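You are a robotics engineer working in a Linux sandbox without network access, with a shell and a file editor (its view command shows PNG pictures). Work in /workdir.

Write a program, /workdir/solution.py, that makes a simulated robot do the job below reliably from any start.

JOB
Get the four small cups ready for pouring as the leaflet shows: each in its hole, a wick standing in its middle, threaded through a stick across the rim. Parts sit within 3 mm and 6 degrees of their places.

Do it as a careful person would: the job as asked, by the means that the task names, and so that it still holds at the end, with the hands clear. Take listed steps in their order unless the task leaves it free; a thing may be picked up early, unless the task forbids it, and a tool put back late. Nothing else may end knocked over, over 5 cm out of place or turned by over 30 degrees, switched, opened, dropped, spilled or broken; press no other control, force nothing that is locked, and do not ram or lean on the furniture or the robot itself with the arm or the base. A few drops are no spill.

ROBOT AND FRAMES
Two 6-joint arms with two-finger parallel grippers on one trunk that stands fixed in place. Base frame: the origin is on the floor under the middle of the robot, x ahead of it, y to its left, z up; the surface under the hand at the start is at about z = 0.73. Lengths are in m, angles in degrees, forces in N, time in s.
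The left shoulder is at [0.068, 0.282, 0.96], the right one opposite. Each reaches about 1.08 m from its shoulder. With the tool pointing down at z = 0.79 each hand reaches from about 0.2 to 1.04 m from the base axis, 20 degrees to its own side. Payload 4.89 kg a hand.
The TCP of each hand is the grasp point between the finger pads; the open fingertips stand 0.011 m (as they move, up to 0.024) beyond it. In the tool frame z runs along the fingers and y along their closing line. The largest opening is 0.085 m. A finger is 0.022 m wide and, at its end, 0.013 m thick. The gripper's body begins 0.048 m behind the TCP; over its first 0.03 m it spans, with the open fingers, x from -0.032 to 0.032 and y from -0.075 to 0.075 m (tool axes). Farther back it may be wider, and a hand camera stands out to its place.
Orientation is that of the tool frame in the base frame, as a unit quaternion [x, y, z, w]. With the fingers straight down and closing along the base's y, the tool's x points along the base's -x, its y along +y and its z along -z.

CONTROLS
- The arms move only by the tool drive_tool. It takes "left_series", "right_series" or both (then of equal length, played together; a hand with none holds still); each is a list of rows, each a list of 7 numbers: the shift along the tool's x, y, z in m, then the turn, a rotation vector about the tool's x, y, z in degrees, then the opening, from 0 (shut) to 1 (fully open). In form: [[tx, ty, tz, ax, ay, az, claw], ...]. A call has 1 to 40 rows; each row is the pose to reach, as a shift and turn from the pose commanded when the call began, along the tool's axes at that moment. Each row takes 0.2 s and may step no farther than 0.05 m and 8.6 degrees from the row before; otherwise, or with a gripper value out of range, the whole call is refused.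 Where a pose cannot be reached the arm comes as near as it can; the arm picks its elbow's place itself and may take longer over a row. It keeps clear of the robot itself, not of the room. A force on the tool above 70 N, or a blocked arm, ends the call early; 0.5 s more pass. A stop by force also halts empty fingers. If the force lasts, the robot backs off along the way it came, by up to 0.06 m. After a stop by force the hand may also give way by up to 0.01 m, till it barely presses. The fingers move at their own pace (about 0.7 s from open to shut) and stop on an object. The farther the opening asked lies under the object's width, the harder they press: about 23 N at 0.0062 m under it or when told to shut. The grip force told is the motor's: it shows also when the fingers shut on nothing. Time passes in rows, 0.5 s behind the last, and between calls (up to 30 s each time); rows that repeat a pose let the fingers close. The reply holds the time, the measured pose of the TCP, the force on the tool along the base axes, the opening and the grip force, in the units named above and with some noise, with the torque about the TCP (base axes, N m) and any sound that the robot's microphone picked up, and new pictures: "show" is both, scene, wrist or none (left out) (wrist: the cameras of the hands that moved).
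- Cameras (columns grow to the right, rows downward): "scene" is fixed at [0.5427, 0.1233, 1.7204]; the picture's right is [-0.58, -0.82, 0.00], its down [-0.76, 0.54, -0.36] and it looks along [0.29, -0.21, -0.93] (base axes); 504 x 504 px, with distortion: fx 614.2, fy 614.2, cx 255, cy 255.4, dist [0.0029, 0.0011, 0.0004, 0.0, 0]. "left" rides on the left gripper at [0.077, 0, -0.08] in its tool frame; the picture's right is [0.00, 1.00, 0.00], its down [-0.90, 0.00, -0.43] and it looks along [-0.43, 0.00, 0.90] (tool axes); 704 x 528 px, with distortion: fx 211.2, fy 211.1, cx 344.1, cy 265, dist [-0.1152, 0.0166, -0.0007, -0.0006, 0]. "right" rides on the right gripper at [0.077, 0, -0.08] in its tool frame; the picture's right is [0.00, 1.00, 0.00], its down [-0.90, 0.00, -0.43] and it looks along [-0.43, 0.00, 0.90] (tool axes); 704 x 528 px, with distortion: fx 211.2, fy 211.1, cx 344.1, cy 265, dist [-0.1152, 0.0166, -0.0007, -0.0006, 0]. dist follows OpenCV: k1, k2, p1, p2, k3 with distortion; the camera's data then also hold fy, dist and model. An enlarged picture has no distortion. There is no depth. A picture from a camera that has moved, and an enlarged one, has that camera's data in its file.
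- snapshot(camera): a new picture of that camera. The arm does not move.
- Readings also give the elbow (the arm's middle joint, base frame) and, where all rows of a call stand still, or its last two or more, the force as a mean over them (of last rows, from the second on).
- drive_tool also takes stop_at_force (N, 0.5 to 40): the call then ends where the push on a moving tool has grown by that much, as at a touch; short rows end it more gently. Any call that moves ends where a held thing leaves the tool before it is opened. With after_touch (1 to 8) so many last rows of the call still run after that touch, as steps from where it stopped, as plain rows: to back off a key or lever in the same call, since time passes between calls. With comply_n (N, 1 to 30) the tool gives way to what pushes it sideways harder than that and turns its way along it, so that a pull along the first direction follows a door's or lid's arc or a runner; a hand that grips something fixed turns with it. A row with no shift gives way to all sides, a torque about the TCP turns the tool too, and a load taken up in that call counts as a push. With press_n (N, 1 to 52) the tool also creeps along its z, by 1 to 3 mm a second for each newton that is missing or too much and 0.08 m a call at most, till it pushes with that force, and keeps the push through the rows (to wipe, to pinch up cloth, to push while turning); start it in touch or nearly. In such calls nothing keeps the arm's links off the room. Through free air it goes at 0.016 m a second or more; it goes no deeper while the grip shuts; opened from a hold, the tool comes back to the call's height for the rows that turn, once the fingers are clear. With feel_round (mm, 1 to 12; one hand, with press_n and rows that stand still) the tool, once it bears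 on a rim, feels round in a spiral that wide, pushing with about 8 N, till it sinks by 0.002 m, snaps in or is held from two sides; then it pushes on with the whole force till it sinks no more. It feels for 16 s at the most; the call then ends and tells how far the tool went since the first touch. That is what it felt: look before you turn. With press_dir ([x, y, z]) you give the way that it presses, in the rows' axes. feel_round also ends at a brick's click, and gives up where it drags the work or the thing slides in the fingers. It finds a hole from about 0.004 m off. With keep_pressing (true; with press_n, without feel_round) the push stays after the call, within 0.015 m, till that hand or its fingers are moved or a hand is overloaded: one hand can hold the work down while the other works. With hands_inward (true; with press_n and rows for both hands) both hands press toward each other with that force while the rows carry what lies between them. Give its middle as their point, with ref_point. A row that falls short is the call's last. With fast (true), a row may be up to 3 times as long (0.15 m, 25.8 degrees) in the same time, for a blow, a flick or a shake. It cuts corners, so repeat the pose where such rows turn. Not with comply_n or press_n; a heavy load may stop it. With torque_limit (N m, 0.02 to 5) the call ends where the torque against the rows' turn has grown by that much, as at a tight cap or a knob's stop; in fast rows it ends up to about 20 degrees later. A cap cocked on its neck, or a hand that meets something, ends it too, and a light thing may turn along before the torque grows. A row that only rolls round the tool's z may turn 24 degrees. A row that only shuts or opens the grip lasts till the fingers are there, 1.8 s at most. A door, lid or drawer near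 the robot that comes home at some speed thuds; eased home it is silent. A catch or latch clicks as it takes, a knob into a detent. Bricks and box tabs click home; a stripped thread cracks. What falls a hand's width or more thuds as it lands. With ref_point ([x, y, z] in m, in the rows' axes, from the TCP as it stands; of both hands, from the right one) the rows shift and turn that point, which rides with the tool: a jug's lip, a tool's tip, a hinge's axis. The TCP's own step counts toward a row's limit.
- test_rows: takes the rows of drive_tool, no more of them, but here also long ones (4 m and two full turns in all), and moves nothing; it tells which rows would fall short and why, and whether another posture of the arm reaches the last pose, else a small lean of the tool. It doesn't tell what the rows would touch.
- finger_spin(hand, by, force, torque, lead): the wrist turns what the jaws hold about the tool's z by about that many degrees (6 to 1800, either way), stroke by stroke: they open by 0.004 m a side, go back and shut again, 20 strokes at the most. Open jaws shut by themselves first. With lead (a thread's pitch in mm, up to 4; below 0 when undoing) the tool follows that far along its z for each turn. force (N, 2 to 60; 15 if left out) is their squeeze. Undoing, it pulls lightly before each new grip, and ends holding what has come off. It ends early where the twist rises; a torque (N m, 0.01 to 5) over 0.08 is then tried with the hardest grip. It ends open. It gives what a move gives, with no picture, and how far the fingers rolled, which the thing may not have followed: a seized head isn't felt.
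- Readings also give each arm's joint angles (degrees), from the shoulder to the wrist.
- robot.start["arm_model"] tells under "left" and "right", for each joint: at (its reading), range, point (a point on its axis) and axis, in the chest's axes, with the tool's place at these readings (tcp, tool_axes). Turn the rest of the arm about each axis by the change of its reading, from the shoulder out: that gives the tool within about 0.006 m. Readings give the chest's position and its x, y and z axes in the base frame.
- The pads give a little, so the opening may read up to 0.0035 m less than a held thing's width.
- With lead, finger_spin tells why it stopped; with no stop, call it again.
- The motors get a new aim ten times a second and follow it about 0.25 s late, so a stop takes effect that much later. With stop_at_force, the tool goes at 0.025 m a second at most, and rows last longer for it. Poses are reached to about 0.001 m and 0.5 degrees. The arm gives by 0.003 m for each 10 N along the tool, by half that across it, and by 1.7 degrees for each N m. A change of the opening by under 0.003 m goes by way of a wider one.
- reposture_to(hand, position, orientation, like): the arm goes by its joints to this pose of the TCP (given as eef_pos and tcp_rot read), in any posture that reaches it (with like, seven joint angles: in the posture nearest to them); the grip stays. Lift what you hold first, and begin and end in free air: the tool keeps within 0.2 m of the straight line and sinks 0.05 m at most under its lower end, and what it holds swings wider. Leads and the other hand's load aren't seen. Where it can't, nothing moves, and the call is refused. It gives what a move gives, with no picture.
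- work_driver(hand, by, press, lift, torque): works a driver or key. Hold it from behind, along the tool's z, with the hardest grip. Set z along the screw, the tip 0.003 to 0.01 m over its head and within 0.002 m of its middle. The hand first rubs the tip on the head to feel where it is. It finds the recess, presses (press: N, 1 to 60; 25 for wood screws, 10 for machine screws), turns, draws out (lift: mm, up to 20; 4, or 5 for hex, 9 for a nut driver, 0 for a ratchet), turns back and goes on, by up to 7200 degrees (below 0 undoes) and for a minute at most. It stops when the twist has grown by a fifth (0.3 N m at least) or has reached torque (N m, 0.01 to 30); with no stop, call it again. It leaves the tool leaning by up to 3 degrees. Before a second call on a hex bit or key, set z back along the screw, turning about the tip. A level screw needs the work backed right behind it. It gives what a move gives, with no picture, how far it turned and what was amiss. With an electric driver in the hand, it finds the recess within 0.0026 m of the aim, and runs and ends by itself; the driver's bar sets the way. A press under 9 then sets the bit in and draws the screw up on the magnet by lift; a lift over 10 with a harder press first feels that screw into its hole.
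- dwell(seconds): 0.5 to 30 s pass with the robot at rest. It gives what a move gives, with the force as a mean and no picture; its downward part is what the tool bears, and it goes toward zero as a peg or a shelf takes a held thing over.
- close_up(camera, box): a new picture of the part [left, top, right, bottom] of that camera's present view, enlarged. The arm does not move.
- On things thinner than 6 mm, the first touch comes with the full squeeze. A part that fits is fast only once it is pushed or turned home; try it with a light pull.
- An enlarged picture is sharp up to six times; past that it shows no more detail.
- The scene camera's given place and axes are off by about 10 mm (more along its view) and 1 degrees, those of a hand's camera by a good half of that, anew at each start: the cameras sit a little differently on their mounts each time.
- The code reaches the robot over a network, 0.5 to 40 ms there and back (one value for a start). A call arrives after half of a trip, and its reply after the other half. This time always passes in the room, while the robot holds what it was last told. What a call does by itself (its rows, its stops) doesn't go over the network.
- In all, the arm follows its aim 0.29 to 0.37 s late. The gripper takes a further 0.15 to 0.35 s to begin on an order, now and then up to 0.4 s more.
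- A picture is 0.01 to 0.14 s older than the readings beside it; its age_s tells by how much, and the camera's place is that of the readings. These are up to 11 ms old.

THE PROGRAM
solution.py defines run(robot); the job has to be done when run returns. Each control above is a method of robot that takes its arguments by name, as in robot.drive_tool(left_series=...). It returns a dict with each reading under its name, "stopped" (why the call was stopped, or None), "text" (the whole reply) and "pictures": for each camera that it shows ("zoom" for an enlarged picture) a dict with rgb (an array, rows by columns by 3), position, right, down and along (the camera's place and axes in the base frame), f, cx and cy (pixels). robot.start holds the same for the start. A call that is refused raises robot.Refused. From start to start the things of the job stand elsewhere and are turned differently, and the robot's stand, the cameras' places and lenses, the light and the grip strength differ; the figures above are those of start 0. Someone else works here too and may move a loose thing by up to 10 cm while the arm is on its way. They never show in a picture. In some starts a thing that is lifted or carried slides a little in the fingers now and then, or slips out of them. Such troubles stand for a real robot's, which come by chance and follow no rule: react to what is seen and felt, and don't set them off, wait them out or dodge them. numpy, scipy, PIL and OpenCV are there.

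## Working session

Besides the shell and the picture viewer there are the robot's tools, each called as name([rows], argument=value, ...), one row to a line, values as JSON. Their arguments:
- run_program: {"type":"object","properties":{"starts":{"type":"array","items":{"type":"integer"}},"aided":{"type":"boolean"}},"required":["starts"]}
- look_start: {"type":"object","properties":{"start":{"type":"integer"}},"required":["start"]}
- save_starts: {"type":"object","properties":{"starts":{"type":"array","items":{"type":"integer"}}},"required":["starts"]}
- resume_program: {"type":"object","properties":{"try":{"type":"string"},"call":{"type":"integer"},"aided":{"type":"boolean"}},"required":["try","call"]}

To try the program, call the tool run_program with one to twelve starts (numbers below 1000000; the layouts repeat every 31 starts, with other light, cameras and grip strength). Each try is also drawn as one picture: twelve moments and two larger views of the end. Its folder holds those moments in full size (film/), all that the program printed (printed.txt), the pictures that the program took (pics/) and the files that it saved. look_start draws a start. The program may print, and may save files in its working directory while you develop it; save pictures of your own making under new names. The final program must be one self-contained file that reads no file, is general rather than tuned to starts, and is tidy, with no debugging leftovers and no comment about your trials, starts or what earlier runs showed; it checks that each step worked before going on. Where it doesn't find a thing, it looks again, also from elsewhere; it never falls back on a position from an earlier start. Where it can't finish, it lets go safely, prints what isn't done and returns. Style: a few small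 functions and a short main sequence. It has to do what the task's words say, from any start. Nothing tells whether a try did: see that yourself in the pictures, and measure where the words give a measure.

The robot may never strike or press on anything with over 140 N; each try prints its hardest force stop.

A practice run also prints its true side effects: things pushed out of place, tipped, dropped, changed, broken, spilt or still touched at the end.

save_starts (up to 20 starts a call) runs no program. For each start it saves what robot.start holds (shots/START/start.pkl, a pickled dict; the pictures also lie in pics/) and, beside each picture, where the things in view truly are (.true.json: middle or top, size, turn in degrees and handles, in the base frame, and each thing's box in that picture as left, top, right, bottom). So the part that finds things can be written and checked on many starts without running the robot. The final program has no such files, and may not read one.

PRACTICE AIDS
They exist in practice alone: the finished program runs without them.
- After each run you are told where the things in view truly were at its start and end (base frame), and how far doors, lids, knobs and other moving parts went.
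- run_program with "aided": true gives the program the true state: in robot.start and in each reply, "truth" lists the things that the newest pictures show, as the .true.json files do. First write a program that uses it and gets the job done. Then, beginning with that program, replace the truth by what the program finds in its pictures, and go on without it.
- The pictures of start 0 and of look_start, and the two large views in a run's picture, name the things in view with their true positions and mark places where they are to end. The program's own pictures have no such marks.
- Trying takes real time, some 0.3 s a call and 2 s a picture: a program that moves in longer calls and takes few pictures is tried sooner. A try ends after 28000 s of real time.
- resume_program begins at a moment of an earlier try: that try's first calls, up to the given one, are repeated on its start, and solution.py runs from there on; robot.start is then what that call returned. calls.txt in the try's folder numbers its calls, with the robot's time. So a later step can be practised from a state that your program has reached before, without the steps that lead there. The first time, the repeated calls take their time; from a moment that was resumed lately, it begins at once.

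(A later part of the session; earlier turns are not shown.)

run_program(starts=[2,3,4,5], aided=true)

```text
start 2: the program ran to its end; ended at 1107 s after 581 calls; force stops 0; side effects: none; picture: runs/013_start2/film.png
truly, at the start (base frame, m): small paper cup middle [0.93, -0.136, 0.761], turned 0.0 degrees; long wick middle [0.72, 0.245, 0.784], turned 0.0 degrees; drilled craft stick middle [0.635, -0.249, 0.732], turned -85.0 degrees; small paper cup middle [0.845, 0.12, 0.77], turned 40.0 degrees; long wick middle [0.763, 0.197, 0.784], turned 0.0 degrees; drilled craft stick middle [0.761, -0.26, 0.752], turned -90.0 degrees; small paper cup middle [0.947, -0.276, 0.761], turned 113.0 degrees; long wick middle [0.806, 0.245, 0.784], turned 0.0 degrees; drilled craft stick middle [0.756, -0.353, 0.736], turned -36.0 degrees; small paper cup middle [0.841, 0.014, 0.77], turned 144.0 degrees; long wick middle [0.849, 0.197, 0.784], turned 0.0 degrees; drilled craft stick middle [0.857, -0.26, 0.752], turned -90.0 degrees; polka dot cup holder middle [0.737, -0.005, 0.753], turned -90.0 degrees; cup board middle [0.785, -0.02, 0.74], turned -90.0 degrees
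truly, at the end (base frame, m): small paper cup middle [0.737, 0.118, 0.778], turned 30.0 degrees; long wick middle [0.737, -0.047, 0.797], turned -11.0 degrees; drilled craft stick middle [0.736, -0.128, 0.811], turned 0.0 degrees; small paper cup middle [0.736, 0.037, 0.778], turned 24.0 degrees; long wick middle [0.738, 0.118, 0.797], turned -12.0 degrees; drilled craft stick middle [0.738, 0.119, 0.811], turned -180.0 degrees; small paper cup middle [0.736, -0.048, 0.778], turned 132.0 degrees; long wick middle [0.736, -0.129, 0.797], turned -26.0 degrees; drilled craft stick middle [0.735, 0.036, 0.811], turned 0.0 degrees; small paper cup middle [0.736, -0.129, 0.778], turned 130.0 degrees; long wick middle [0.736, 0.037, 0.797], turned -12.0 degrees; drilled craft stick middle [0.738, -0.046, 0.811], turned -180.0 degrees
0.76 (735.8 -127.3 810.9 y0.3 t0.0) err [-0.2  0.7 -0.1] true y0.0 t0
    see  yellow cup [188, 189] True 0.77 (736.2 -128.6 747.4 y-45.3 t0.0) err [0.2 0.4 0.4] true y130.0 t0
    see  wick [188, 189] True 0.69 (735.8 -128.4 752.4 y-44.9 t0.0) err [-0.2  0.6  0.4] true y-26.0 t0
  => yellow cup 3 True [-1.1  0.4] old
  => wick 3 True [-1.5  0.6] old
  => stick 3 True [-0.5  1.7] new
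    see  holder [190, 191] True 0.83 (737.0 -4.7 767.3 y-0.1 t0.0) err [0.  0.3 0.3] true y-90.0 t0
    see  stick [190, 191] True 0.77 (737.8 119.2 810.8 y-0.1 t0.0) err [-0.2  0.2 -0.2] true y-180.0 t0
    see  orange cup [190, 191] True 0.71 (737.3 118.5 747.3 y45.2 t0.0) err [0.3 0.5 0.3] true y30.0 t0
    see  wick [190, 191] True 0.79 (737.8 118.9 752.3 y-29.9 t0.0) err [-0.2  0.9  0.3] true y-12.0 t0
  => orange cup 0 True [ 0.1 -1.3] old
  => wick 0 True [ 0.6 -0.8] old
  => stick 0 True [ 1.6 -0.6] old
    see  holder [192, 193] True 0.74 (737.1 -4.8 767.3 y-0.1 t0.0) err [0.1 0.2 0.3] true y-90.0 t0
    see  stick [192, 193] True 0.76 (735.2 36.5 810.8 y-0.2 t0.0) err [ 0.2  0.5 -0.2] true y0.0 t0
    see  green cup [192, 193] True 0.75 (736.0 37.5 747.3 y-30.1 t0.0) err [0.  0.5 0.3] true y24.0 t0
    see  wick [192, 193] True 0.78 (735.9 37.3 752.3 y-30.2 t0.0) err [-0.1  0.3  0.3] true y-12.0 t0
  => green cup 1 True [-1.1  0.8] old
  => wick 1 True [-1.2  0.6] old
  => stick 1 True [-1.  -0.2] old
    see  holder [194, 195] True 0.79 (737.3 -4.8 767.3 y-0.0 t0.0) err [0.3 0.2 0.3] true y-90.0 t0
    see  stick [194, 195] True 0.75/0.79 (737.6 -46.3 810.9 y-0.1 t0.0) err [-0.4 -0.3 -0.1] true y-180.0 t0
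    see  blue cup [194, 195] True 0.76 (736.8 -47.5 747.4 y30.0 t0.0) err [0.8 0.5 0.4] true y132.0 t0
    see  wick [194, 195] True 0.74 (737.3 -47.3 752.4 y-30.0 t0.0) err [ 0.3 -0.3  0.4] true y-11.0 t0
  => blue cup 2 True [-0.5 -1.2] old
  => wick 2 True [-0. -1.] old
  => stick 2 True [1.2 0. ] old
    see  holder [196, 197] True 0.79 (737.2 -4.9 767.3 y0.1 t0.0) err [0.2 0.1 0.3] true y-90.0 t0
    see  stick [196, 197] True 0.72/0.76 (736.1 -127.6 810.9 y0.4 t0.0) err [ 0.1  0.4 -0.1] true y0.0 t0
    see  yellow cup [196, 197] True 0.74 (736.3 -128.8 747.4 y-45.3 t0.0) err [0.3 0.2 0.4] true y130.0 t0
    see  wick [196, 197] True 0.68 (736.2 -128.9 752.4 y-44.9 t0.0) err [0.2 0.1 0.4] true y-26.0 t0
  => yellow cup 3 True [-1.2  0.6] old
  => wick 3 True [-1.3  0.5] old
  => stick 3 True [-0.3  1.8] old
real 1805 cpu 211 clock 1107 calls 581 pictures 198

start 3: the program ran to its end; ended at 731 s after 431 calls; force stops 0; side effects: none; picture: runs/013_start3/film.png
truly, at the start (base frame, m): small paper cup middle [0.845, -0.146, 0.77], turned 0.0 degrees; long wick middle [0.72, 0.145, 0.784], turned 0.0 degrees; drilled craft stick middle [0.654, -0.399, 0.737], turned 47.0 degrees; small paper cup middle [0.845, 0.02, 0.77], turned 40.0 degrees; long wick middle [0.763, 0.097, 0.784], turned 0.0 degrees; drilled craft stick middle [0.839, -0.273, 0.74], turned -94.0 degrees; small paper cup middle [0.918, -0.235, 0.761], turned 23.0 degrees; long wick middle [0.806, 0.145, 0.784], turned 0.0 degrees; drilled craft stick middle [0.73, -0.456, 0.737], turned -70.0 degrees; small paper cup middle [0.845, -0.063, 0.77], turned 120.0 degrees; long wick middle [0.849, 0.097, 0.784], turned 0.0 degrees; drilled craft stick middle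 [0.929, -0.437, 0.732], turned 78.0 degrees; polka dot cup holder middle [0.737, -0.105, 0.753], turned -90.0 degrees; cup board middle [0.785, -0.12, 0.74], turned -90.0 degrees
truly, at the end (base frame, m): small paper cup middle [0.736, 0.019, 0.778], turned 2.0 degrees; long wick middle [0.736, 0.019, 0.797], turned -3.0 degrees; drilled craft stick middle [0.736, -0.147, 0.811], turned 0.0 degrees; small paper cup middle [0.737, -0.063, 0.778], turned 41.0 degrees; long wick middle [0.736, -0.229, 0.797], turned -12.0 degrees; drilled craft stick middle [0.737, -0.229, 0.811], turned 180.0 degrees; small paper cup middle [0.737, -0.147, 0.778], turned 37.0 degrees; long wick middle [0.736, -0.146, 0.797], turned -27.0 degrees; drilled craft stick middle [0.736, 0.019, 0.811], turned 0.0 degrees; small paper cup middle [0.736, -0.229, 0.778], turned 119.0 degrees; long wick middle [0.736, -0.063, 0.797], turned -12.0 degrees; drilled craft stick middle [0.736, -0.063, 0.811], turned 0.0 degrees; polka dot cup holder middle [0.737, -0.105, 0.753], turned -90.0 degrees
 [-1.2  0.2 -0.4] true y180.0 t0
    see  yellow cup [117, 118] True 0.68 (735.6 -229.1 747.1 y29.7 t0.0) err [-0.4 -0.1  0.1] true y119.0 t0
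    see  wick [117, 118] True 0.80 (735.3 -228.9 752.1 y14.8 t0.0) err [-0.7  0.1  0.1] true y-12.0 t0
  => yellow cup 3 True [-1.4 -0. ] old
  => wick 3 True [-1.7  0.2] old
  => stick 3 True [-0.2  0.3] new
    see  holder [119, 120] True 0.86 (736.3 -105.0 767.0 y-0.2 t0.0) err [-0.7 -0.  -0. ] true y-90.0 t0
    see  stick [119, 120] True 0.69/0.74 (736.3 19.5 810.6 y-0.5 t0.0) err [ 0.3  0.5 -0.4] true y0.0 t0
    see  orange cup [119, 120] True 0.63 (735.6 19.0 747.1 y29.6 t0.0) err [-0.4 -0.   0.1] true y2.0 t0
    see  wick [119, 120] True 0.78 (735.4 19.3 752.1 y-30.1 t0.0) err [-0.6  0.3  0.1] true y-3.0 t0
  => orange cup 0 True [-1.1 -0.5] old
  => wick 0 True [-1.3 -0.1] old
  => stick 0 True [0.6 0. ] old
    see  holder [121, 122] True 0.84 (736.5 -105.0 767.0 y-0.2 t0.0) err [-0.5 -0.  -0. ] true y-90.0 t0
    see  stick [121, 122] True 0.73/0.76 (734.7 -63.1 810.6 y-0.3 t0.0) err [-1.3 -0.1 -0.4] true y0.0 t0
    see  green cup [121, 122] True 0.67 (736.6 -62.9 747.1 y-30.5 t0.0) err [-0.4  0.1  0.1] true y41.0 t0
    see  wick [121, 122] True 0.78 (735.6 -63.1 752.1 y-30.1 t0.0) err [-0.4 -0.1  0.1] true y-12.0 t0
  => green cup 1 True [-0.   0.6] old
  => wick 1 True [-1.1  0.4] old
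  => stick 1 True [-1.   0.4] old
    see  holder [123, 124] True 0.84 (736.8 -104.6 767.0 y-0.1 t0.0) err [-0.2  0.4 -0. ] true y-90.0 t0
    see  stick [123, 124] True 0.76 (735.5 -146.1 810.6 y-0.2 t0.0) err [-0.5  0.9 -0.4] true y0.0 t0
    see  blue cup [123, 124] True 0.72 (736.5 -146.4 747.1 y30.1 t0.0) err [-0.5  0.6  0.1] true y37.0 t0
    see  wick [123, 124] True 0.75 (735.9 -145.6 752.1 y-45.0 t0.0) err [-0.1  0.4  0.1] true y-27.0 t0
  => blue cup 2 True [-0.2 -0.4] old
  => wick 2 True [-0.8  0.4] old
  => stick 2 True [-0.2  0. ] old
    see  holder [125, 126] True 0.86 (737.2 -104.6 767.0 y-0.2 t0.0) err [ 0.2  0.4 -0. ] true y-90.0 t0
    see  stick [125, 126] True 0.74/0.75 (735.7 -228.9 810.6 y-0.3 t0.0) err [-1.3  0.1 -0.4] true y180.0 t0
    see  yellow cup [125, 126] True 0.70 (735.5 -229.1 747.1 y29.7 t0.0) err [-0.5 -0.1  0.1] true y119.0 t0
    see  wick [125, 126] True 0.79 (735.2 -228.9 752.1 y14.8 t0.0) err [-0.8  0.1  0.1] true y-12.0 t0
  => yellow cup 3 True [-1.3 -0. ] old
  => wick 3 True [-1.6  0.2] old
  => stick 3 True [-0.2  0.2] old
real 1187 cpu 74 clock 731 calls 431 pictures 127

start 4: the program ran to its end; ended at 1452 s after 778 calls; force stops 0; side effects: none; picture: runs/013_start4/film.png
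truly, at the start (base frame, m): small paper cup middle [0.895, -0.047, 0.77], turned 0.0 degrees; long wick middle [0.77, 0.245, 0.784], turned 0.0 degrees; drilled craft stick middle [0.724, -0.245, 0.739], turned -113.0 degrees; small paper cup middle [0.895, 0.12, 0.77], turned 40.0 degrees; long wick middle [0.813, 0.197, 0.784], turned 0.0 degrees; drilled craft stick middle [0.784, -0.33, 0.739], turned -138.0 degrees; small paper cup middle [0.895, -0.13, 0.77], turned 80.0 degrees; long wick middle [0.856, 0.245, 0.784], turned 0.0 degrees; drilled craft stick middle [0.942, -0.208, 0.74], turned -179.0 degrees; small paper cup middle [0.895, 0.037, 0.77], turned 120.0 degrees; long wick middle [0.899, 0.197, 0.784], turned 0.0 degrees; drilled craft stick middle [0.946, -0.321, 0.737], turned 89.0 degrees; polka dot cup holder middle [0.787, -0.005, 0.753], turned -90.0 degrees; cup board middle [0.835, -0.02, 0.74], turned -90.0 degrees
truly, at the end (base frame, m): small paper cup middle [0.786, 0.119, 0.778], turned 2.0 degrees; long wick middle [0.786, 0.037, 0.797], turned -12.0 degrees; drilled craft stick middle [0.705, -0.19, 0.732], turned -83.0 degrees; small paper cup middle [0.786, 0.037, 0.778], turned 46.0 degrees; long wick middle [0.787, -0.129, 0.797], turned 108.0 degrees; drilled craft stick middle [0.808, -0.196, 0.74], turned -148.0 degrees; small paper cup middle [0.786, -0.047, 0.778], turned 96.0 degrees; long wick middle [0.786, 0.119, 0.797], turned -11.0 degrees; drilled craft stick middle [0.786, 0.119, 0.811], turned 180.0 degrees; small paper cup middle [0.786, -0.129, 0.778], turned 122.0 degrees; long wick middle [0.786, -0.046, 0.797], turned -20.0 degrees; drilled craft stick middle [0.946, -0.321, 0.736], turned 90.0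 degrees
en cup [256, 257] True 0.68 (786.1 36.5 747.3 y-30.1 t0.0) err [ 0.1 -0.5  0.3] true y46.0 t0
    see  wick [256, 257] True 0.71 (785.7 37.1 752.3 y-29.9 t0.0) err [-0.3  0.1  0.3] true y-12.0 t0
  => green cup 1 True [-0.9  0.2] old
  => wick 1 True [-1.2  0.9] old
    see  holder [258, 259] True 0.77 (787.0 -4.9 767.2 y0.1 t0.0) err [0.  0.1 0.2] true y-90.0 t0
    see  blue cup [258, 259] True 0.64 (786.1 -47.3 747.4 y29.9 t0.0) err [ 0.1 -0.3  0.4] true y96.0 t0
    see  wick [258, 259] True 0.70 (785.6 -46.5 752.4 y-29.8 t0.0) err [-0.4 -0.5  0.4] true y-20.0 t0
  => blue cup 2 True [-0.9 -0.9] old
  => wick 2 True [-1.5 -0.1] old
    see  holder [260, 261] True 0.72 (786.6 -5.4 767.2 y0.1 t0.0) err [-0.4 -0.4  0.2] true y-90.0 t0
    see  yellow cup [260, 261] True 0.68 (786.1 -128.8 747.4 y-30.1 t0.0) err [0.1 0.2 0.4] true y122.0 t0
    see  wick [260, 261] True 0.71 (786.4 -128.5 752.4 y90.3 t0.0) err [-0.6  0.5  0.4] true y108.0 t0
  => yellow cup 3 True [-0.8  1.1] old
  => wick 3 True [-0.4  1.4] old
  stock 17s views 262 call 706
     stick (705.9 -190.6 730.5 y-83.8 t6.9) err [-0.1 -0.6 -1.5] true y-84.0 t0
     stick (807.9 -196.2 740.6 y32.3 t0.6) err [-0.1 -0.2  0.6] true y-148.0 t180
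  stock 20s views 274 call 731
     stick (705.6 -190.4 731.0 y-83.6 t4.1) err [-0.4 -0.4 -1. ] true y-84.0 t0
     stick (807.6 -196.4 740.7 y32.3 t0.9) err [-0.4 -0.4  0.7] true y-148.0 t180
  stock 19s views 286 call 756
     stick (705.8 -190.4 730.8 y-83.7 t3.4) err [-0.2 -0.4 -1.2] true y-84.0 t0
     stick (807.6 -196.4 740.9 y32.2 t0.4) err [-0.4 -0.4  0.9] true y-148.0 t180
    see  stick [298, 299] True 0.92 (706.3 -190.0 729.9 y-83.6 t0.8) err [ 0.3  0.  -2.1] true y-84.0 t0
  plan 10s c4.8 right stick -> 1 grip [13.9  0.  24.8] open 23 yaw/lean 96 16 -> 0 16 call 761
    see  stick [300] True 0.92 (705.7 -190.9 731.7 y-83.7 t0.0) err [-0.3 -0.9 -0.3] true y-84.0 t0
      stop: stopped in row 3 (right hand): the held thing left the tool; the commanded pose is now the [ 704.8 -175.7  759.2] [-0.1, 0.7, 0.1]
    picked w11.2 f0.0 vs plan [0.4 0.  2.7]
    see held stick [301] True 0.40 (711.3 -203.8 846.2 y94.1 t18.6) err [  6.3 -13.8 114.2] true y-83.0 t0 in-hand change [18.  -4.5  8. ] [ -0.5 -18.6   2.2] w11.2
Giving up: the stick is not in the fingers as it was.
Not done: the stick at the green cup's hole.
Not done: the stick at the blue cup's hole.
Not done: the stick at the yellow cup's hole.
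real 2317 cpu 376 clock 1452 calls 778 pictures 302

start 5: the program ran to its end; ended at 1149 s after 627 calls; force stops 0; side effects: none; picture: runs/013_start5/film.png
truly, at the start (base frame, m): small paper cup middle [0.916, -0.107, 0.761], turned 1.0 degrees; long wick middle [0.72, 0.195, 0.784], turned 0.0 degrees; drilled craft stick middle [0.668, -0.427, 0.732], turned -49.0 degrees; small paper cup middle [0.845, 0.07, 0.77], turned 40.0 degrees; long wick middle [0.763, 0.147, 0.784], turned 0.0 degrees; drilled craft stick middle [0.79, -0.368, 0.74], turned 160.0 degrees; small paper cup middle [0.944, -0.355, 0.761], turned -123.0 degrees; long wick middle [0.806, 0.195, 0.784], turned 0.0 degrees; drilled craft stick middle [0.869, -0.392, 0.738], turned -90.0 degrees; small paper cup middle [0.845, -0.013, 0.77], turned 120.0 degrees; long wick middle [0.849, 0.147, 0.784], turned 0.0 degrees; drilled craft stick middle [0.896, -0.182, 0.739], turned 158.0 degrees; polka dot cup holder middle [0.737, -0.055, 0.753], turned -90.0 degrees; cup board middle [0.785, -0.07, 0.74], turned -90.0 degrees
truly, at the end (base frame, m): small paper cup middle [0.737, 0.068, 0.778], turned 16.0 degrees; long wick middle [0.736, -0.18, 0.797], turned -45.0 degrees; drilled craft stick middle [0.735, 0.069, 0.811], turned 0.0 degrees; small paper cup middle [0.737, -0.013, 0.778], turned 42.0 degrees; long wick middle [0.737, -0.013, 0.797], turned -11.0 degrees; drilled craft stick middle [0.736, -0.179, 0.811], turned -180.0 degrees; small paper cup middle [0.737, -0.098, 0.778], turned -93.0 degrees; long wick middle [0.736, 0.069, 0.797], turned -11.0 degrees; drilled craft stick middle [0.736, -0.013, 0.811], turned 180.0 degrees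; small paper cup middle [0.736, -0.179, 0.778], turned 117.0 degrees; long wick middle [0.737, -0.098, 0.797], turned -11.0 degrees; drilled craft stick middle [0.738, -0.097, 0.811], turned -179.0 degrees
8.8 810.8 y-0.0 t0.0) err [ 0.4  0.2 -0.2] true y-180.0 t0
    see  yellow cup [199, 200] True 0.65 (735.9 -178.5 747.3 y30.1 t0.0) err [-0.1  0.5  0.3] true y117.0 t0
    see  wick [199, 200] True 0.80 (736.0 -179.2 752.3 y14.9 t0.0) err [-0.   0.8  0.3] true y-45.0 t0
  => yellow cup 3 True [-1.2  0.6] old
  => wick 3 True [-1.1 -0.2] old
  => stick 3 True [0.3 0.2] new
    see  holder [201, 202] True 0.81 (737.1 -54.8 767.2 y-0.0 t0.0) err [0.1 0.2 0.2] true y-90.0 t0
    see  stick [201, 202] True 0.75 (734.8 69.7 810.7 y0.3 t0.0) err [-0.2  0.7 -0.3] true y0.0 t0
    see  orange cup [201, 202] True 0.73 (736.8 68.6 747.2 y29.9 t0.0) err [-0.2  0.6  0.2] true y16.0 t0
    see  wick [201, 202] True 0.76 (736.0 69.0 752.2 y-29.9 t0.0) err [0.  0.  0.2] true y-11.0 t0
  => orange cup 0 True [-0.3 -1.1] old
  => wick 0 True [-1.1 -0.7] old
  => stick 0 True [-1.3  0. ] old
    see  holder [203, 204] True 0.82 (736.9 -54.7 767.2 y0.0 t0.0) err [-0.1  0.3  0.2] true y-90.0 t0
    see  stick [203, 204] True 0.71/0.76 (736.3 -12.4 810.8 y-0.2 t0.0) err [ 0.3  0.6 -0.2] true y180.0 t0
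    see  green cup [203, 204] True 0.70 (736.7 -12.2 747.3 y-29.9 t0.0) err [-0.3  0.8  0.3] true y42.0 t0
    see  wick [203, 204] True 0.76 (737.1 -12.8 752.3 y-30.1 t0.0) err [0.1 0.2 0.3] true y-11.0 t0
  => green cup 1 True [-0.2  0.9] old
  => wick 1 True [0.2 0.4] old
  => stick 1 True [0.4 0.8] old
    see  holder [205, 206] True 0.83 (737.1 -54.3 767.2 y0.0 t0.0) err [0.1 0.7 0.2] true y-90.0 t0
    see  stick [205, 206] True 0.75 (738.3 -96.6 810.8 y0.9 t0.0) err [ 0.3  0.4 -0.2] true y-179.0 t0
    see  blue cup [205, 206] True 0.67 (737.0 -97.2 747.3 y30.0 t0.0) err [0.  0.8 0.3] true y-93.0 t0
    see  wick [205, 206] True 0.74 (736.6 -97.3 752.3 y-29.8 t0.0) err [-0.4  0.7  0.3] true y-11.0 t0
  => blue cup 2 True [-0.  -1.4] old
  => wick 2 True [-0.4 -1.4] old
  => stick 2 True [ 2.2 -0.8] old
    see  holder [207, 208] True 0.85 (736.9 -54.5 767.2 y-0.0 t0.0) err [-0.1  0.5  0.2] true y-90.0 t0
    see  stick [207, 208] True 0.70/0.77 (736.3 -178.8 810.8 y-0.1 t0.0) err [ 0.3  0.2 -0.2] true y-180.0 t0
    see  yellow cup [207, 208] True 0.68 (735.8 -178.3 747.3 y30.1 t0.0) err [-0.2  0.7  0.3] true y117.0 t0
    see  wick [207, 208] True 0.80 (735.9 -179.2 752.3 y14.9 t0.0) err [-0.1  0.8  0.3] true y-45.0 t0
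  => yellow cup 3 True [-1.1  0.7] old
  => wick 3 True [-0.9 -0.2] old
  => stick 3 True [0.4 0.2] old
real 1816 cpu 170 clock 1149 calls 627 pictures 209
```

```bash
cd /workdir && cat > ev.sh <<'E'
#!/bin/bash
# only the events out of the ordinary
for r in "$@"; do echo "== $r"; grep -n "stop:\|text:\|False\|Looking\|Giving\|MOVED\|DRAG\|stock\|none\|Not done\|Error\|-> (\|^real" runs/$r/printed.txt | sed 's/ in-hand change/ ih/; s/; the commanded pose is now the//; s/stopped in row/row/' | cut -c1-175; done
E
chmod +x ev.sh; ./ev.sh 013_start2 013_start3 013_start4 013_start5
```

```text
== 013_start2
6:  stock 41s views 10 call 47
30:      stop: row 8 (right hand): the held thing left the tool [734.9 117.3 809.5] [0.2, -0.1, 0.0]
38:      stop: row 3 (left hand): the held thing left the tool  [844.4 118.8 800.3] [-0.6, 0.3, 0.8]
50:      stop: row 8 (right hand): the held thing left the tool [ 948.  -278.7  849.6] [0.9, -1.8, -1.7]
51:Looking again: the right hand was stopped: row 8 (right hand): the held thing left the tool measured one.
58:  stock 36s views 51 call 167
75:  stock 13s views 71 call 208
97:      stop: row 7 (left hand): the held thing left the tool  [ 736.4 -128.7  809.4] [-0.2, 0.5, 0.2]
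164:  => stick 0 False [ 2.6 -0.8] new
214:      stop: row 11 (left hand): the held thing left the tool [ 714.5 -195.5  894.1] [-0.6, 1.0, 1.7]
215:Looking again: the left hand was stopped: row 11 (left hand): the held thing left the tool measured one.
242:  stock 18s views 163 call 513
245:  DRAG right (718.0 -201.1 740.8 y-24.9 t0.0) -> (695.4 -190.5 740.8 y-24.9 t0.0) (np.float64(65.05567685111998), array([ 0., -0.,  0.])) call 517
248:  DRAG right (709.0 -196.1 740.8 y-25.5 t0.0) -> (686.4 -185.4 740.8 y-25.5 t0.0) (np.float64(64.5082875904785), array([ 0., -0.,  0.])) call 528
293:real 1805 cpu 211 clock 1107 calls 581 pictures 198
== 013_start3
6:  stock 46s views 9 call 46
30:      stop: row 7 (right hand): the held thing left the tool [736.2  18.2 808.3] [-0.5, -0.6, 0.9]
42:      stop: row 7 (left hand): the held thing left the tool  [735.3 -62.4 806.5] [0.4, 0.5, 0.1]
50:      stop: row 3 (right hand): the held thing left the tool [ 917.9 -235.7  791. ] [1.1, 0.5, 0.1]
95:  => wick 2 False [-2.   0.5] new
220:real 1187 cpu 74 clock 731 calls 431 pictures 127
== 013_start4
6:  stock 48s views 10 call 47
21:  stock 19s views 30 call 88
25:  stock 14s views 42 call 113
33:      stop: row 3 (left hand): the held thing left the tool  [894.4 119.1 802. ] [0.1, -0.1, 0.2]
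34:      stop: row 5 (left hand): the held thing left the tool  [894.4 118.7 824.7] [0.5, 0.5, 0.7]
35:Looking again: the left hand was stopped: row 5 (left hand): the held thing left the tool measured one.
36:  stock 43s views 57 call 154
52:  stock 16s views 77 call 196
56:  stock 26s views 89 call 221
84:      stop: row 3 (right hand): the held thing left the tool [ 894.7 -129.   801.3] [-0.7, -0.5, -0.2]
96:      stop: row 3 (left hand): the held thing left the tool  [895.2  37.2 801.2] [0.1, -0.4, 1.3]
111:Looking again: the wick has slid too far in the fingers.
125:  stock 23s views 140 call 383
136:  stock 8s views 158 call 421
195:      stop: row 6 (left hand): the held thing left the tool  [ 705.2 -182.4  889.5] [0.1, 0.5, -0.7]
196:Looking again: the left hand was stopped: row 6 (left hand): the held thing left the tool measured one.
217:  stock 17s views 204 call 568
221:  stock 16s views 216 call 593
224:  stock 13s views 228 call 618
250:      stop: row 8 (right hand): the held thing left the tool [ 809.2 -187.3  890.4] [-0.6, 0.3, 0.1]
251:Looking again: the right hand was stopped: row 8 (right hand): the held thing left the tool measured one.
274:  stock 17s views 262 call 706
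277:  stock 20s views 274 call 731
280:  stock 19s views 286 call 756
286:      stop: row 3 (right hand): the held thing left the tool [ 704.8 -175.7  759.2] [-0.1, 0.7, 0.1]
289:Giving up: the stick is not in the fingers as it was.
290:Not done: the stick at the green cup's hole.
291:Not done: the stick at the blue cup's hole.
292:Not done: the stick at the yellow cup's hole.
293:real 2317 cpu 376 clock 1452 calls 778 pictures 302
== 013_start5
6:  stock 43s views 9 call 46
30:      stop: row 8 (right hand): the held thing left the tool [735.7  67.4 808.7] [-0.3, -0.4, 0.6]
40:      text: left hand out of reach, approached as far as the arm can: row 5 (row 5: joint 3 at its end (1 is at the shoulder); short by 0.005 m and 1.0 degrees)
68:    see  holder [56] False 0.39 (737.0 -54.7 767.2 y-0.0 t0.0) err [-0.   0.3  0.2] true y-90.0 t0
69:Looking again: the holder is not where it was.
80:  stock 35s views 63 call 220
95:  stock 13s views 83 call 261
117:Looking again: the wick has slid too far in the fingers.
131:  stock 28s views 113 call 349
140:  stock 10s views 129 call 383
282:real 1816 cpu 170 clock 1149 calls 627 pictures 209
```

```bash
cd /workdir && p() { sed -n "$2" runs/$1/printed.txt | sed 's/ in-hand change/ ih/; s/; the commanded pose is now the//; s/stopped in row/row/' | cut -c1-175; echo ---; }; p 013_start2 '6,24p;45,52p;58,82p;157,172p;208,215p;242,256p'; p 013_start4 '6,36p;104,111p;125,150p;189,196p;217,228p;244,251p'
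```

```text
  stock 41s views 10 call 47
     orange cup (930.1 -136.8 730.4 y-0.0 t0.3) err [-0.  -0.8  0.4] true y0.0 t0
     green cup (844.9 119.2 739.7 y-0.0 t0.1) err [-0.2 -0.8  0.7] true y40.0 t0
     blue cup (947.2 -277.5 730.5 y-0.0 t0.3) err [ 0.1 -1.3  0.5] true y113.0 t0
     yellow cup (841.0 13.7 739.3 y-0.0 t0.2) err [ 0.1 -0.2  0.3] true y144.0 t0
     stick (755.3 -353.0 736.7 y-35.8 t8.1) err [-0.7 -0.   0.7] true y-36.0 t8
     stick (856.9 -260.6 752.0 y-89.9 t2.2) err [-0.1 -0.6 -0. ] true y-90.0 t0
     stick (760.6 -260.2 752.2 y-89.8 t2.3) err [-0.4 -0.2  0.2] true y-90.0 t0
     stick (634.8 -248.6 731.9 y-85.2 t3.0) err [-0.2  0.4 -0.1] true y-85.0 t0
     wick (762.8 197.3 739.6 y-0.0 t0.1) err [-0.1  0.2  0.6] true y0.0 t0
     wick (849.1 196.9 739.4 y0.0 t0.1) err [ 0.1 -0.1  0.4] true y0.0 t0
     wick (719.8 245.3 739.3 y0.0 t0.0) err [-0.1  0.3  0.3] true y0.0 t0
     wick (805.8 245.1 739.5 y0.0 t0.2) err [-0.1  0.   0.5] true y0.0 t0
    see  wick [22, 23] True 0.68 (763.2 197.1 739.1 y-0.0 t0.0) err [0.2 0.1 0.1] true y0.0 t0
    see  wick [24, 25] True 0.72 (849.0 197.5 739.9 y0.0 t0.1) err [-0.1  0.5  0.9] true y0.0 t0
    see  wick [26, 27] True 0.74 (720.0 245.5 739.6 y0.0 t0.0) err [-0.   0.5  0.6] true y0.0 t0
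    see  wick [28, 29] True 0.68 (806.2 245.4 739.5 y0.0 t0.0) err [0.2 0.4 0.5] true y0.0 t0
    see  orange cup [30, 31] True 0.78 (929.5 -136.1 730.3 y-0.0 t0.2) err [-0.6 -0.   0.3] true y0.0 t0
  plan 0s c0.6 right orange cup -> 0 grip [ 0.  0. 62.] open 73 yaw/lean 15 10 -> 45 10 call 68
    see  green cup [42, 43] True 0.70 (736.3 37.6 747.3 y-30.1 t0.0) err [0.3 0.6 0.3] true y24.0 t0
  => green cup 1 True [-0.9  1.3] new
    see  blue cup [44, 45] True 0.80 (947.0 -276.2 730.4 y-0.0 t0.1) err [-0.1 -0.1  0.4] true y113.0 t0
  plan 0s c0.8 right blue cup -> 2 grip [ 0.  0. 62.] open 73 yaw/lean 15 10 -> 30 10 call 122
    see  blue cup [46] True 0.76 (947.1 -275.8 730.3 y-0.0 t0.0) err [0.1 0.2 0.3] true y113.0 t0
      stop: row 8 (right hand): the held thing left the tool [ 948.  -278.7  849.6] [0.9, -1.8, -1.7]
Looking again: the right hand was stopped: row 8 (right hand): the held thing left the tool measured one.
    see  holder [47, 48] True 0.83 (736.8 -5.2 767.3 y-0.1 t0.0) err [-0.2 -0.2  0.3] true y-90.0 t0
  stock 36s views 51 call 167
     blue cup (947.7 -278.4 730.8 y0.0 t0.8) err [ 0.3 -1.3  0.8] true y116.0 t0
     yellow cup (841.3 13.4 739.5 y-0.0 t0.1) err [ 0.2 -0.7  0.5] true y144.0 t0
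     stick (761.1 -260.7 752.1 y-90.0 t2.7) err [ 0.1 -0.7  0.1] true y-90.0 t0
     stick (755.2 -353.5 736.9 y-35.6 t7.6) err [-0.8 -0.5  0.9] true y-36.0 t8
     stick (634.7 -249.0 731.6 y-84.9 t5.7) err [-0.3  0.  -0.4] true y-85.0 t0
     wick (806.3 244.9 739.4 y0.0 t0.1) err [ 0.4 -0.1  0.4] true y0.0 t0
     wick (720.0 244.9 739.6 y-0.0 t0.1) err [-0.  -0.1  0.6] true y0.0 t0
     wick (849.8 196.6 738.8 y0.0 t0.6) err [ 0.4 -0.3 -0.2] true y0.0 t0
     wick (763.1 196.8 739.5 y-0.0 t0.1) err [ 0.2 -0.2  0.5] true y0.0 t0
     wick (994.2 -7.8 730.3 y0.0 t0.6) err [ 145.5 -205.2   -8.7] true y0.0 t0
     wick (992.6 127.3 730.5 y0.0 t0.3) err [143.8 -69.8  -8.5] true y0.0 t0
     wick (540.7 -387.0 730.3 y-0.0 t0.2) err [-222.2 -584.1   -8.7] true y0.0 t0
    see  wick [63, 64] True 0.68 (806.1 245.3 739.5 y0.0 t0.0) err [0.1 0.3 0.5] true y0.0 t0
    see  wick [65, 66] True 0.74 (720.3 245.5 738.7 y0.0 t0.1) err [ 0.3  0.4 -0.3] true y0.0 t0
    see  wick [67, 68] True 0.72 (849.1 197.4 739.4 y0.0 t0.0) err [0.1 0.4 0.4] true y0.0 t0
    see  wick [69, 70] True 0.69 (763.0 197.4 739.6 y0.0 t0.0) err [-0.1  0.4  0.6] true y0.0 t0
  stock 13s views 71 call 208
     stick (856.9 -260.1 752.3 y-90.2 t2.4) err [-0.1 -0.1  0.3] true y-90.0 t0
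     stick (755.3 -352.8 737.2 y-35.7 t7.9) err [-0.7  0.2  1.2] true y-36.0 t8
     stick (760.9 -259.8 752.4 y-90.1 t1.8) err [-0.1  0.2  0.4] true y-90.0 t0
    see  blue cup [83, 84] True 0.80 (947.0 -277.1 730.4 y0.0 t0.2) err [-0.  -0.1  0.4] true y116.0 t0
  plan 0s c0.9 right blue cup -> 2 grip [ 0.  0. 62.] open 73 yaw/lean 15 10 -> 30 10 call 212
    see  blue cup [85] True 0.75 (947.2 -276.5 730.3 y0.0 t0.0) err [0.2 0.5 0.3] true y116.0 t0
    picked w55.4 f0.7 vs plan [0.3 0.2 0.3]
    release at [ 0.2 -0.2 -0.2] no touch call 362
    see  holder [124, 125] True 0.83 (736.7 -5.1 767.3 y-0.1 t0.0) err [-0.3 -0.1  0.3] true y-90.0 t0
    see  stick [124, 125] True 0.70/0.77 (738.6 118.6 810.8 y-0.4 t0.0) err [ 0.6  0.6 -0.2] true y180.0 t0
    see  orange cup [124, 125] True 0.65 (736.8 118.7 747.3 y45.2 t0.0) err [-0.2  0.7  0.3] true y30.0 t0
    see  wick [124, 125] True 0.79 (737.3 118.6 752.3 y-29.9 t0.0) err [-0.7  0.6  0.3] true y-12.0 t0
  => orange cup 0 True [-0.1 -0.7] old
  => wick 0 True [ 0.4 -0.8] old
  => stick 0 False [ 2.6 -0.8] new
  plan 0s c0.8 left stick -> 0 grip [-0.   0.  19.9] open 28 yaw/lean -0 0 -> -0 0 call 368
    see  stick [126] True 0.82 (738.1 119.0 810.8 y-0.1 t0.0) err [ 0.1  1.  -0.2] true y180.0 t0
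    picked w18.2 f25.6 vs plan [-0.6 -0.   2.1]
    see held stick [127] True 0.88 (739.5 118.7 858.8 y-0.4 t0.5) err [ 0.5  0.7 -0.2] true y180.0 t0 ih [-0.3  0.4  0.2] [ 0.4  0.1 -0. ] w18.2
    see  wick [128, 129] True 0.80 (738.1 119.0 751.3 y-29.9 t0.0) err [ 0.1  1.  -0.7] true y-12.0 t0
    see held stick [130] True 0.89 (738.3 120.0 856.0 y-0.4 t0.3) err [ 1.3  1.  -1. ] true y180.0 t0 ih [-0.5  0.   0.6] [ 0.1 -0.3  0.1] w18.2
    release at [0.7 0.2 0.2] no touch call 389
    see  holder [131, 132] True 0.80 (737.1 -4.9 767.3 y-0.0 t0.0) err [0.1 0.1 0.3] true y-90.0 t0
  => stick 2 True [2.  0.2] new
    see  stick [151, 152] True 0.92 (635.4 -248.6 731.4 y-84.7 t2.4) err [ 0.4  0.4 -0.6] true y-85.0 t0
  plan 0s c1.7 left stick -> 3 grip [-0.   0.  22.4] open 28 yaw/lean -85 0 -> -0 0 call 458
    see  stick [153] True 0.94 (635.1 -248.6 731.8 y-84.9 t0.0) err [ 0.1  0.4 -0.2] true y-85.0 t0
    picked w17.9 f25.2 vs plan [ 0.2 -0.  -0.1]
    see held stick [154] True 0.87 (636.7 -249.3 858.0 y-84.8 t0.8) err [ 0.7 -1.3 -1. ] true y-85.0 t0 ih [-1.1  0.4  1.4] [ 0.6 -0.5  0.2] w17.9
      stop: row 11 (left hand): the held thing left the tool [ 714.5 -195.5  894.1] [-0.6, 1.0, 1.7]
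Looking again: the left hand was stopped: row 11 (left hand): the held thing left the tool measured one.
  stock 18s views 163 call 513
     stick (718.4 -201.4 740.6 y-25.4 t0.7) err [-0.6 -0.4  0.6] true y-25.0 t0
    see  stick [175, 176] True 0.86 (718.0 -201.1 741.7 y-24.9 t2.7) err [-1.  -0.1  1.7] true y-25.0 t0
  DRAG right (718.0 -201.1 740.8 y-24.9 t0.0) -> (695.4 -190.5 740.8 y-24.9 t0.0) (np.float64(65.05567685111998), array([ 0., -0.,  0.])) call 517
    see  stick [177] True 0.86 (718.3 -200.8 740.8 y-25.3 t0.0) err [-0.7  0.2  0.8] true y-25.0 t0
    see  stick [178, 179] True 0.87 (709.0 -196.1 740.0 y-25.5 t2.6) err [-0.  -0.1  0. ] true y-25.0 t0
  DRAG right (709.0 -196.1 740.8 y-25.5 t0.0) -> (686.4 -185.4 740.8 y-25.5 t0.0) (np.float64(64.5082875904785), array([ 0., -0.,  0.])) call 528
    see  stick [180] True 0.88 (708.2 -196.0 740.8 y-25.3 t0.0) err [-0.8 -0.   0.8] true y-25.0 t0
    see  stick [181, 182] True 0.88 (697.3 -190.1 740.4 y-25.2 t3.1) err [ 0.3 -0.1  0.4] true y-25.0 t0
  plan 5s c4.1 left stick -> 3 grip [-34.1   0.   22.3] open 23 yaw/lean -26 16 -> 0 16 call 540
    see  stick [183] True 0.85 (695.9 -189.3 741.6 y-25.0 t3.1) err [-1.1  0.7  1.6] true y-25.0 t0
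    picked w18.1 f25.1 vs plan [ 0.5 -0.  -0.3]
    see held stick [184] True 0.91 (694.5 -196.5 861.2 y-25.8 t0.6) err [ 1.5 -0.5 -0.8] true y-26.0 t0 ih [-1.3  0.   2.4] [ 2.7 -1.  -0.2] w18.1
    see  wick [185, 186] True 0.76 (735.5 -128.4 753.0 y-44.9 t0.2) err [-0.4  0.6  1. ] true y-26.0 t0
    see held stick [187] True 0.80 (734.1 -129.0 857.8 y0.0 t0.2) err [ 0.1  0.  -0.2] true y0.0 t0 ih [ 1.3 -0.  -1.2] [0.1 0.3 0.2] w18.1
---
  stock 48s views 10 call 47
     green cup (895.1 119.5 739.6 y-0.0 t0.2) err [ 0.1 -0.6  0.6] true y40.0 t0
     blue cup (895.0 -129.3 739.5 y-0.0 t0.1) err [-0.   0.6  0.5] true y80.0 t0
     yellow cup (894.5 36.5 739.6 y0.0 t0.2) err [-0.4 -0.6  0.6] true y120.0 t0
     stick (784.0 -330.3 739.5 y42.2 t12.5) err [-0.  -0.3  0.5] true y-138.0 t12
     stick (724.0 -245.5 739.1 y67.6 t17.4) err [ 0.  -0.5  0.1] true y-113.0 t17
     stick (941.9 -208.1 739.9 y1.1 t10.0) err [-0.1 -0.1 -0.1] true y-179.0 t10
     wick (898.8 197.3 739.3 y0.0 t0.4) err [0.1 0.3 0.3] true y0.0 t0
     wick (769.9 244.7 739.6 y-0.0 t0.2) err [-0.2 -0.4  0.6] true y0.0 t0
     wick (813.0 197.0 739.5 y0.0 t0.2) err [ 0.1 -0.1  0.5] true y0.0 t0
     wick (855.7 245.5 739.5 y0.0 t0.2) err [-0.1  0.5  0.5] true y0.0 t0
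    see  wick [22, 23] True 0.85 (898.7 197.3 739.8 y-0.0 t0.2) err [-0.4  0.2  0.8] true y0.0 t0
    see  wick [24, 25] True 0.86 (769.9 245.1 738.2 y-0.0 t0.4) err [-0.5  0.2 -0.8] true y0.0 t0
    see  wick [26, 27] True 0.86 (812.9 197.1 738.0 y-0.0 t0.4) err [-0.4  0.2 -1. ] true y0.0 t0
    see  wick [28, 29] True 0.83 (855.9 245.1 737.8 y-0.0 t0.3) err [-0.4  0.1 -1.2] true y0.0 t0
  stock 19s views 30 call 88
     orange cup (895.2 -46.5 739.4 y-0.0 t0.1) err [0.2 0.5 0.4] true y0.0 t0
     stick (783.9 -330.3 739.6 y42.1 t11.7) err [-0.1 -0.3  0.6] true y-138.0 t12
     stick (723.7 -245.5 738.8 y67.6 t16.6) err [-0.3 -0.5 -0.2] true y-113.0 t17
  stock 14s views 42 call 113
     stick (723.9 -245.7 739.1 y67.2 t17.1) err [-0.1 -0.7  0.1] true y-113.0 t17
     stick (783.8 -330.5 739.2 y42.2 t12.2) err [-0.2 -0.5  0.2] true y-138.0 t12
     stick (941.5 -208.3 740.0 y1.1 t10.1) err [-0.5 -0.3  0. ] true y-179.0 t10
     stick (944.8 -322.0 735.7 y-91.0 t28.7) err [-1.2 -1.  -1.3] true y89.0 t37
    see  green cup [54, 55] True 0.83 (894.9 119.5 739.4 y-0.0 t0.2) err [-0.2 -0.5  0.4] true y40.0 t0
  plan 0s c0.7 left green cup -> 1 grip [ 0.  0. 62.] open 73 yaw/lean -30 0 -> -30 0 call 117
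    see  green cup [56] True 0.77 (895.0 119.4 739.2 y-0.0 t0.0) err [-0.  -0.6  0.2] true y40.0 t0
      stop: row 3 (left hand): the held thing left the tool  [894.4 119.1 802. ] [0.1, -0.1, 0.2]
      stop: row 5 (left hand): the held thing left the tool  [894.4 118.7 824.7] [0.5, 0.5, 0.7]
Looking again: the left hand was stopped: row 5 (left hand): the held thing left the tool measured one.
  stock 43s views 57 call 154
  => yellow cup 3 True [-0.9  0.5] new
  plan 0s c1.7 left wick -> 3 grip [ 0.  0. 90.] open 18 yaw/lean -15 10 -> 90 10 call 325
    see  wick [129] True 0.85 (856.1 245.1 739.2 y-0.0 t0.0) err [0.1 0.1 0.2] true y0.0 t0
    picked w2.4 f27.8 vs plan [-0.4 -0.1  0.5]
    see held wick [130] True 0.89 (856.6 245.2 856.3 y-15.0 t0.9) err [1.2 0.  0.2] true y1.0 t0 ih [-0.5  0.1  0.4] [0.  0.8 0. ] w2.4
    see held wick [131] True 0.81 (787.2 -129.0 819.1 y90.4 t0.4) err [0.3 0.7 0.1] true y108.0 t1 ih [-0.4 -0.2  0. ] [ 0.  -0.4 -0.1] w2.4
    see  yellow cup [131] True 0.75 (785.9 -128.7 747.4 y-30.1 t0.0) err [-0.1  0.3  0.4] true y122.0 t0
Looking again: the wick has slid too far in the fingers.
  stock 23s views 140 call 383
     stick (941.8 -208.2 739.9 y1.1 t10.0) err [-0.2 -0.2 -0.1] true y-179.0 t10
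     stick (783.9 -330.6 739.2 y42.2 t11.7) err [-0.1 -0.6  0.2] true y-138.0 t12
     stick (724.0 -245.6 739.5 y67.2 t17.5) err [ 0.  -0.6  0.5] true y-113.0 t17
     stick (944.9 -321.7 736.0 y-91.3 t28.7) err [-1.1 -0.7 -1. ] true y90.0 t36
     wick (813.1 197.1 739.3 y-0.0 t0.4) err [-0.2  0.   0.3] true y0.0 t0
     wick (899.4 197.3 739.3 y0.0 t0.4) err [0.6 0.  0.3] true y0.0 t0
     wick (769.8 244.7 739.4 y-0.0 t0.2) err [-0.3 -0.4  0.4] true y0.0 t0
    see  wick [152, 153] True 0.88 (812.7 197.4 739.6 y-0.0 t0.2) err [-0.4  0.3  0.6] true y0.0 t0
    see  wick [154, 155] True 0.86 (898.9 197.2 739.2 y0.0 t0.2) err [-0.2  0.1  0.2] true y0.0 t0
    see  wick [156, 157] True 0.88 (769.7 245.2 739.9 y-0.0 t0.2) err [-0.3  0.1  0.9] true y0.0 t0
  stock 8s views 158 call 421
     wick (664.3 -90.1 730.4 y0.0 t0.2) err [ 0.4 -0.   0.4] true y-27.0 t0
     wick (769.5 245.0 739.6 y0.0 t0.0) err [-0.5  0.   0.6] true y0.0 t0
     wick (898.4 197.6 739.7 y0.0 t0.6) err [-0.2  0.4  0.7] true y0.0 t0
     wick (812.5 197.4 739.7 y0.0 t0.4) err [-0.3  0.1  0.7] true y0.0 t0
    see  wick [170, 171] True 0.88 (664.3 -89.6 730.3 y0.0 t0.0) err [0.3 0.4 0.3] true y-27.0 t0
  plan 0s c1.7 left wick -> 3 grip [ 0.  0. 90.] open 18 yaw/lean -15 10 -> 90 10 call 425
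    see  wick [172] True 0.90 (813.2 197.0 739.2 y-0.0 t0.0) err [0.2 0.  0.2] true y0.0 t0
    picked w2.2 f27.6 vs plan [0.6 0.1 0.1]
    see held wick [173] True 0.89 (813.0 196.7 857.5 y-15.0 t1.0) err [ 0.7 -0.5 -0.5] true y1.0 t0 ih [-0.8  0.1  0.2] [0.1 1.  0.1] w2.2
    see held wick [174] True 0.79 (786.8 -128.4 817.8 y90.5 t0.9) err [ 0.5  0.4 -0.2] true y108.0 t1 ih [ 0.1  0.2 -0.1] [-1.  -0.1 -0.2] w2.2
    see  yellow cup [174] True 0.76 (786.0 -128.5 747.4 y-30.1 t0.0) err [-0.   0.5  0.4] true y122.0 t0
    release at [ 0.8 -0.1 -0.4] touch call 440
    see  holder [175, 176] True 0.74 (786.5 -4.7 767.2 y0.2 t0.0) err [-0.5  0.3  0.2] true y-90.0 t0
    see  yellow cup [175, 176] True 0.69 (786.1 -128.8 747.4 y-30.1 t0.0) err [0.1 0.2 0.4] true y122.0 t0
  => wick 0 True [-1.7 -0.2] new
    see  stick [192, 193] True 0.89 (724.5 -245.6 737.5 y67.6 t17.1) err [ 0.5 -0.6 -1.5] true y-113.0 t17
  plan 0s c1.9 left stick -> 0 grip [-0.   0.  22.4] open 28 yaw/lean -113 17 -> 0 0 call 513
    see  stick [194] True 0.87 (723.8 -245.1 738.8 y67.5 t17.1) err [-0.2 -0.1 -0.2] true y-113.0 t17
    picked w18.0 f22.9 vs plan [-0.3 -0.   0. ]
    see held stick [195] True 0.86 (690.7 -232.0 865.3 y-112.3 t18.2) err [-0.3 -1.  -0.7] true y-112.0 t18 ih [-0.7  0.   0.9] [-1.2  0.1 -0. ] w18.0
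      stop: row 6 (left hand): the held thing left the tool  [ 705.2 -182.4  889.5] [0.1, 0.5, -0.7]
Looking again: the left hand was stopped: row 6 (left hand): the held thing left the tool measured one.
  stock 17s views 204 call 568
     stick (942.1 -208.1 740.0 y1.0 t10.0) err [ 0.1 -0.1 -0. ] true y-179.0 t10
     stick (783.9 -330.4 739.3 y42.1 t12.8) err [-0.1 -0.4  0.3] true y-138.0 t12
     stick (705.7 -190.4 730.6 y-83.7 t3.3) err [-0.3 -0.4 -1.4] true y-84.0 t0
  stock 16s views 216 call 593
     stick (783.9 -330.4 739.5 y42.0 t11.7) err [-0.1 -0.4  0.5] true y-138.0 t12
     stick (705.8 -190.3 730.8 y-83.7 t3.1) err [-0.2 -0.3 -1.2] true y-84.0 t0
  stock 13s views 228 call 618
     stick (783.9 -330.6 739.6 y42.1 t11.7) err [-0.1 -0.6  0.6] true y-138.0 t12
     stick (941.9 -208.2 740.0 y1.2 t10.1) err [-0.1 -0.2  0. ] true y-179.0 t10
     stick (705.6 -190.2 730.8 y-83.2 t3.0) err [-0.4 -0.2 -1.2] true y-84.0 t0
     stick (944.7 -321.8 736.8 y-91.6 t28.9) err [-1.3 -0.8 -0.2] true y90.0 t36
  => stick 0 True [ 0.5 -0.3] new
    see  stick [250, 251] True 0.91 (784.0 -330.5 739.1 y42.0 t12.8) err [-0.   0.5  0.1] true y-138.0 t12
  plan 0s c1.6 right stick -> 1 grip [-0.   0.  22.4] open 28 yaw/lean 43 13 -> 0 0 call 651
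    see  stick [252] True 0.92 (783.8 -330.4 739.4 y42.2 t12.8) err [-0.2  0.6  0.4] true y-138.0 t12
    picked w18.1 f23.0 vs plan [-0.3 -0.1 -0.3]
    see held stick [253] True 0.90 (798.1 -346.7 866.3 y42.0 t13.2) err [-0.9  0.3  0.3] true y-138.0 t12 ih [0.3 0.2 0.2] [ 0.1 -0.8 -0. ] w18.1
      stop: row 8 (right hand): the held thing left the tool [ 809.2 -187.3  890.4] [-0.6, 0.3, 0.1]
Looking again: the right hand was stopped: row 8 (right hand): the held thing left the tool measured one.
---
```

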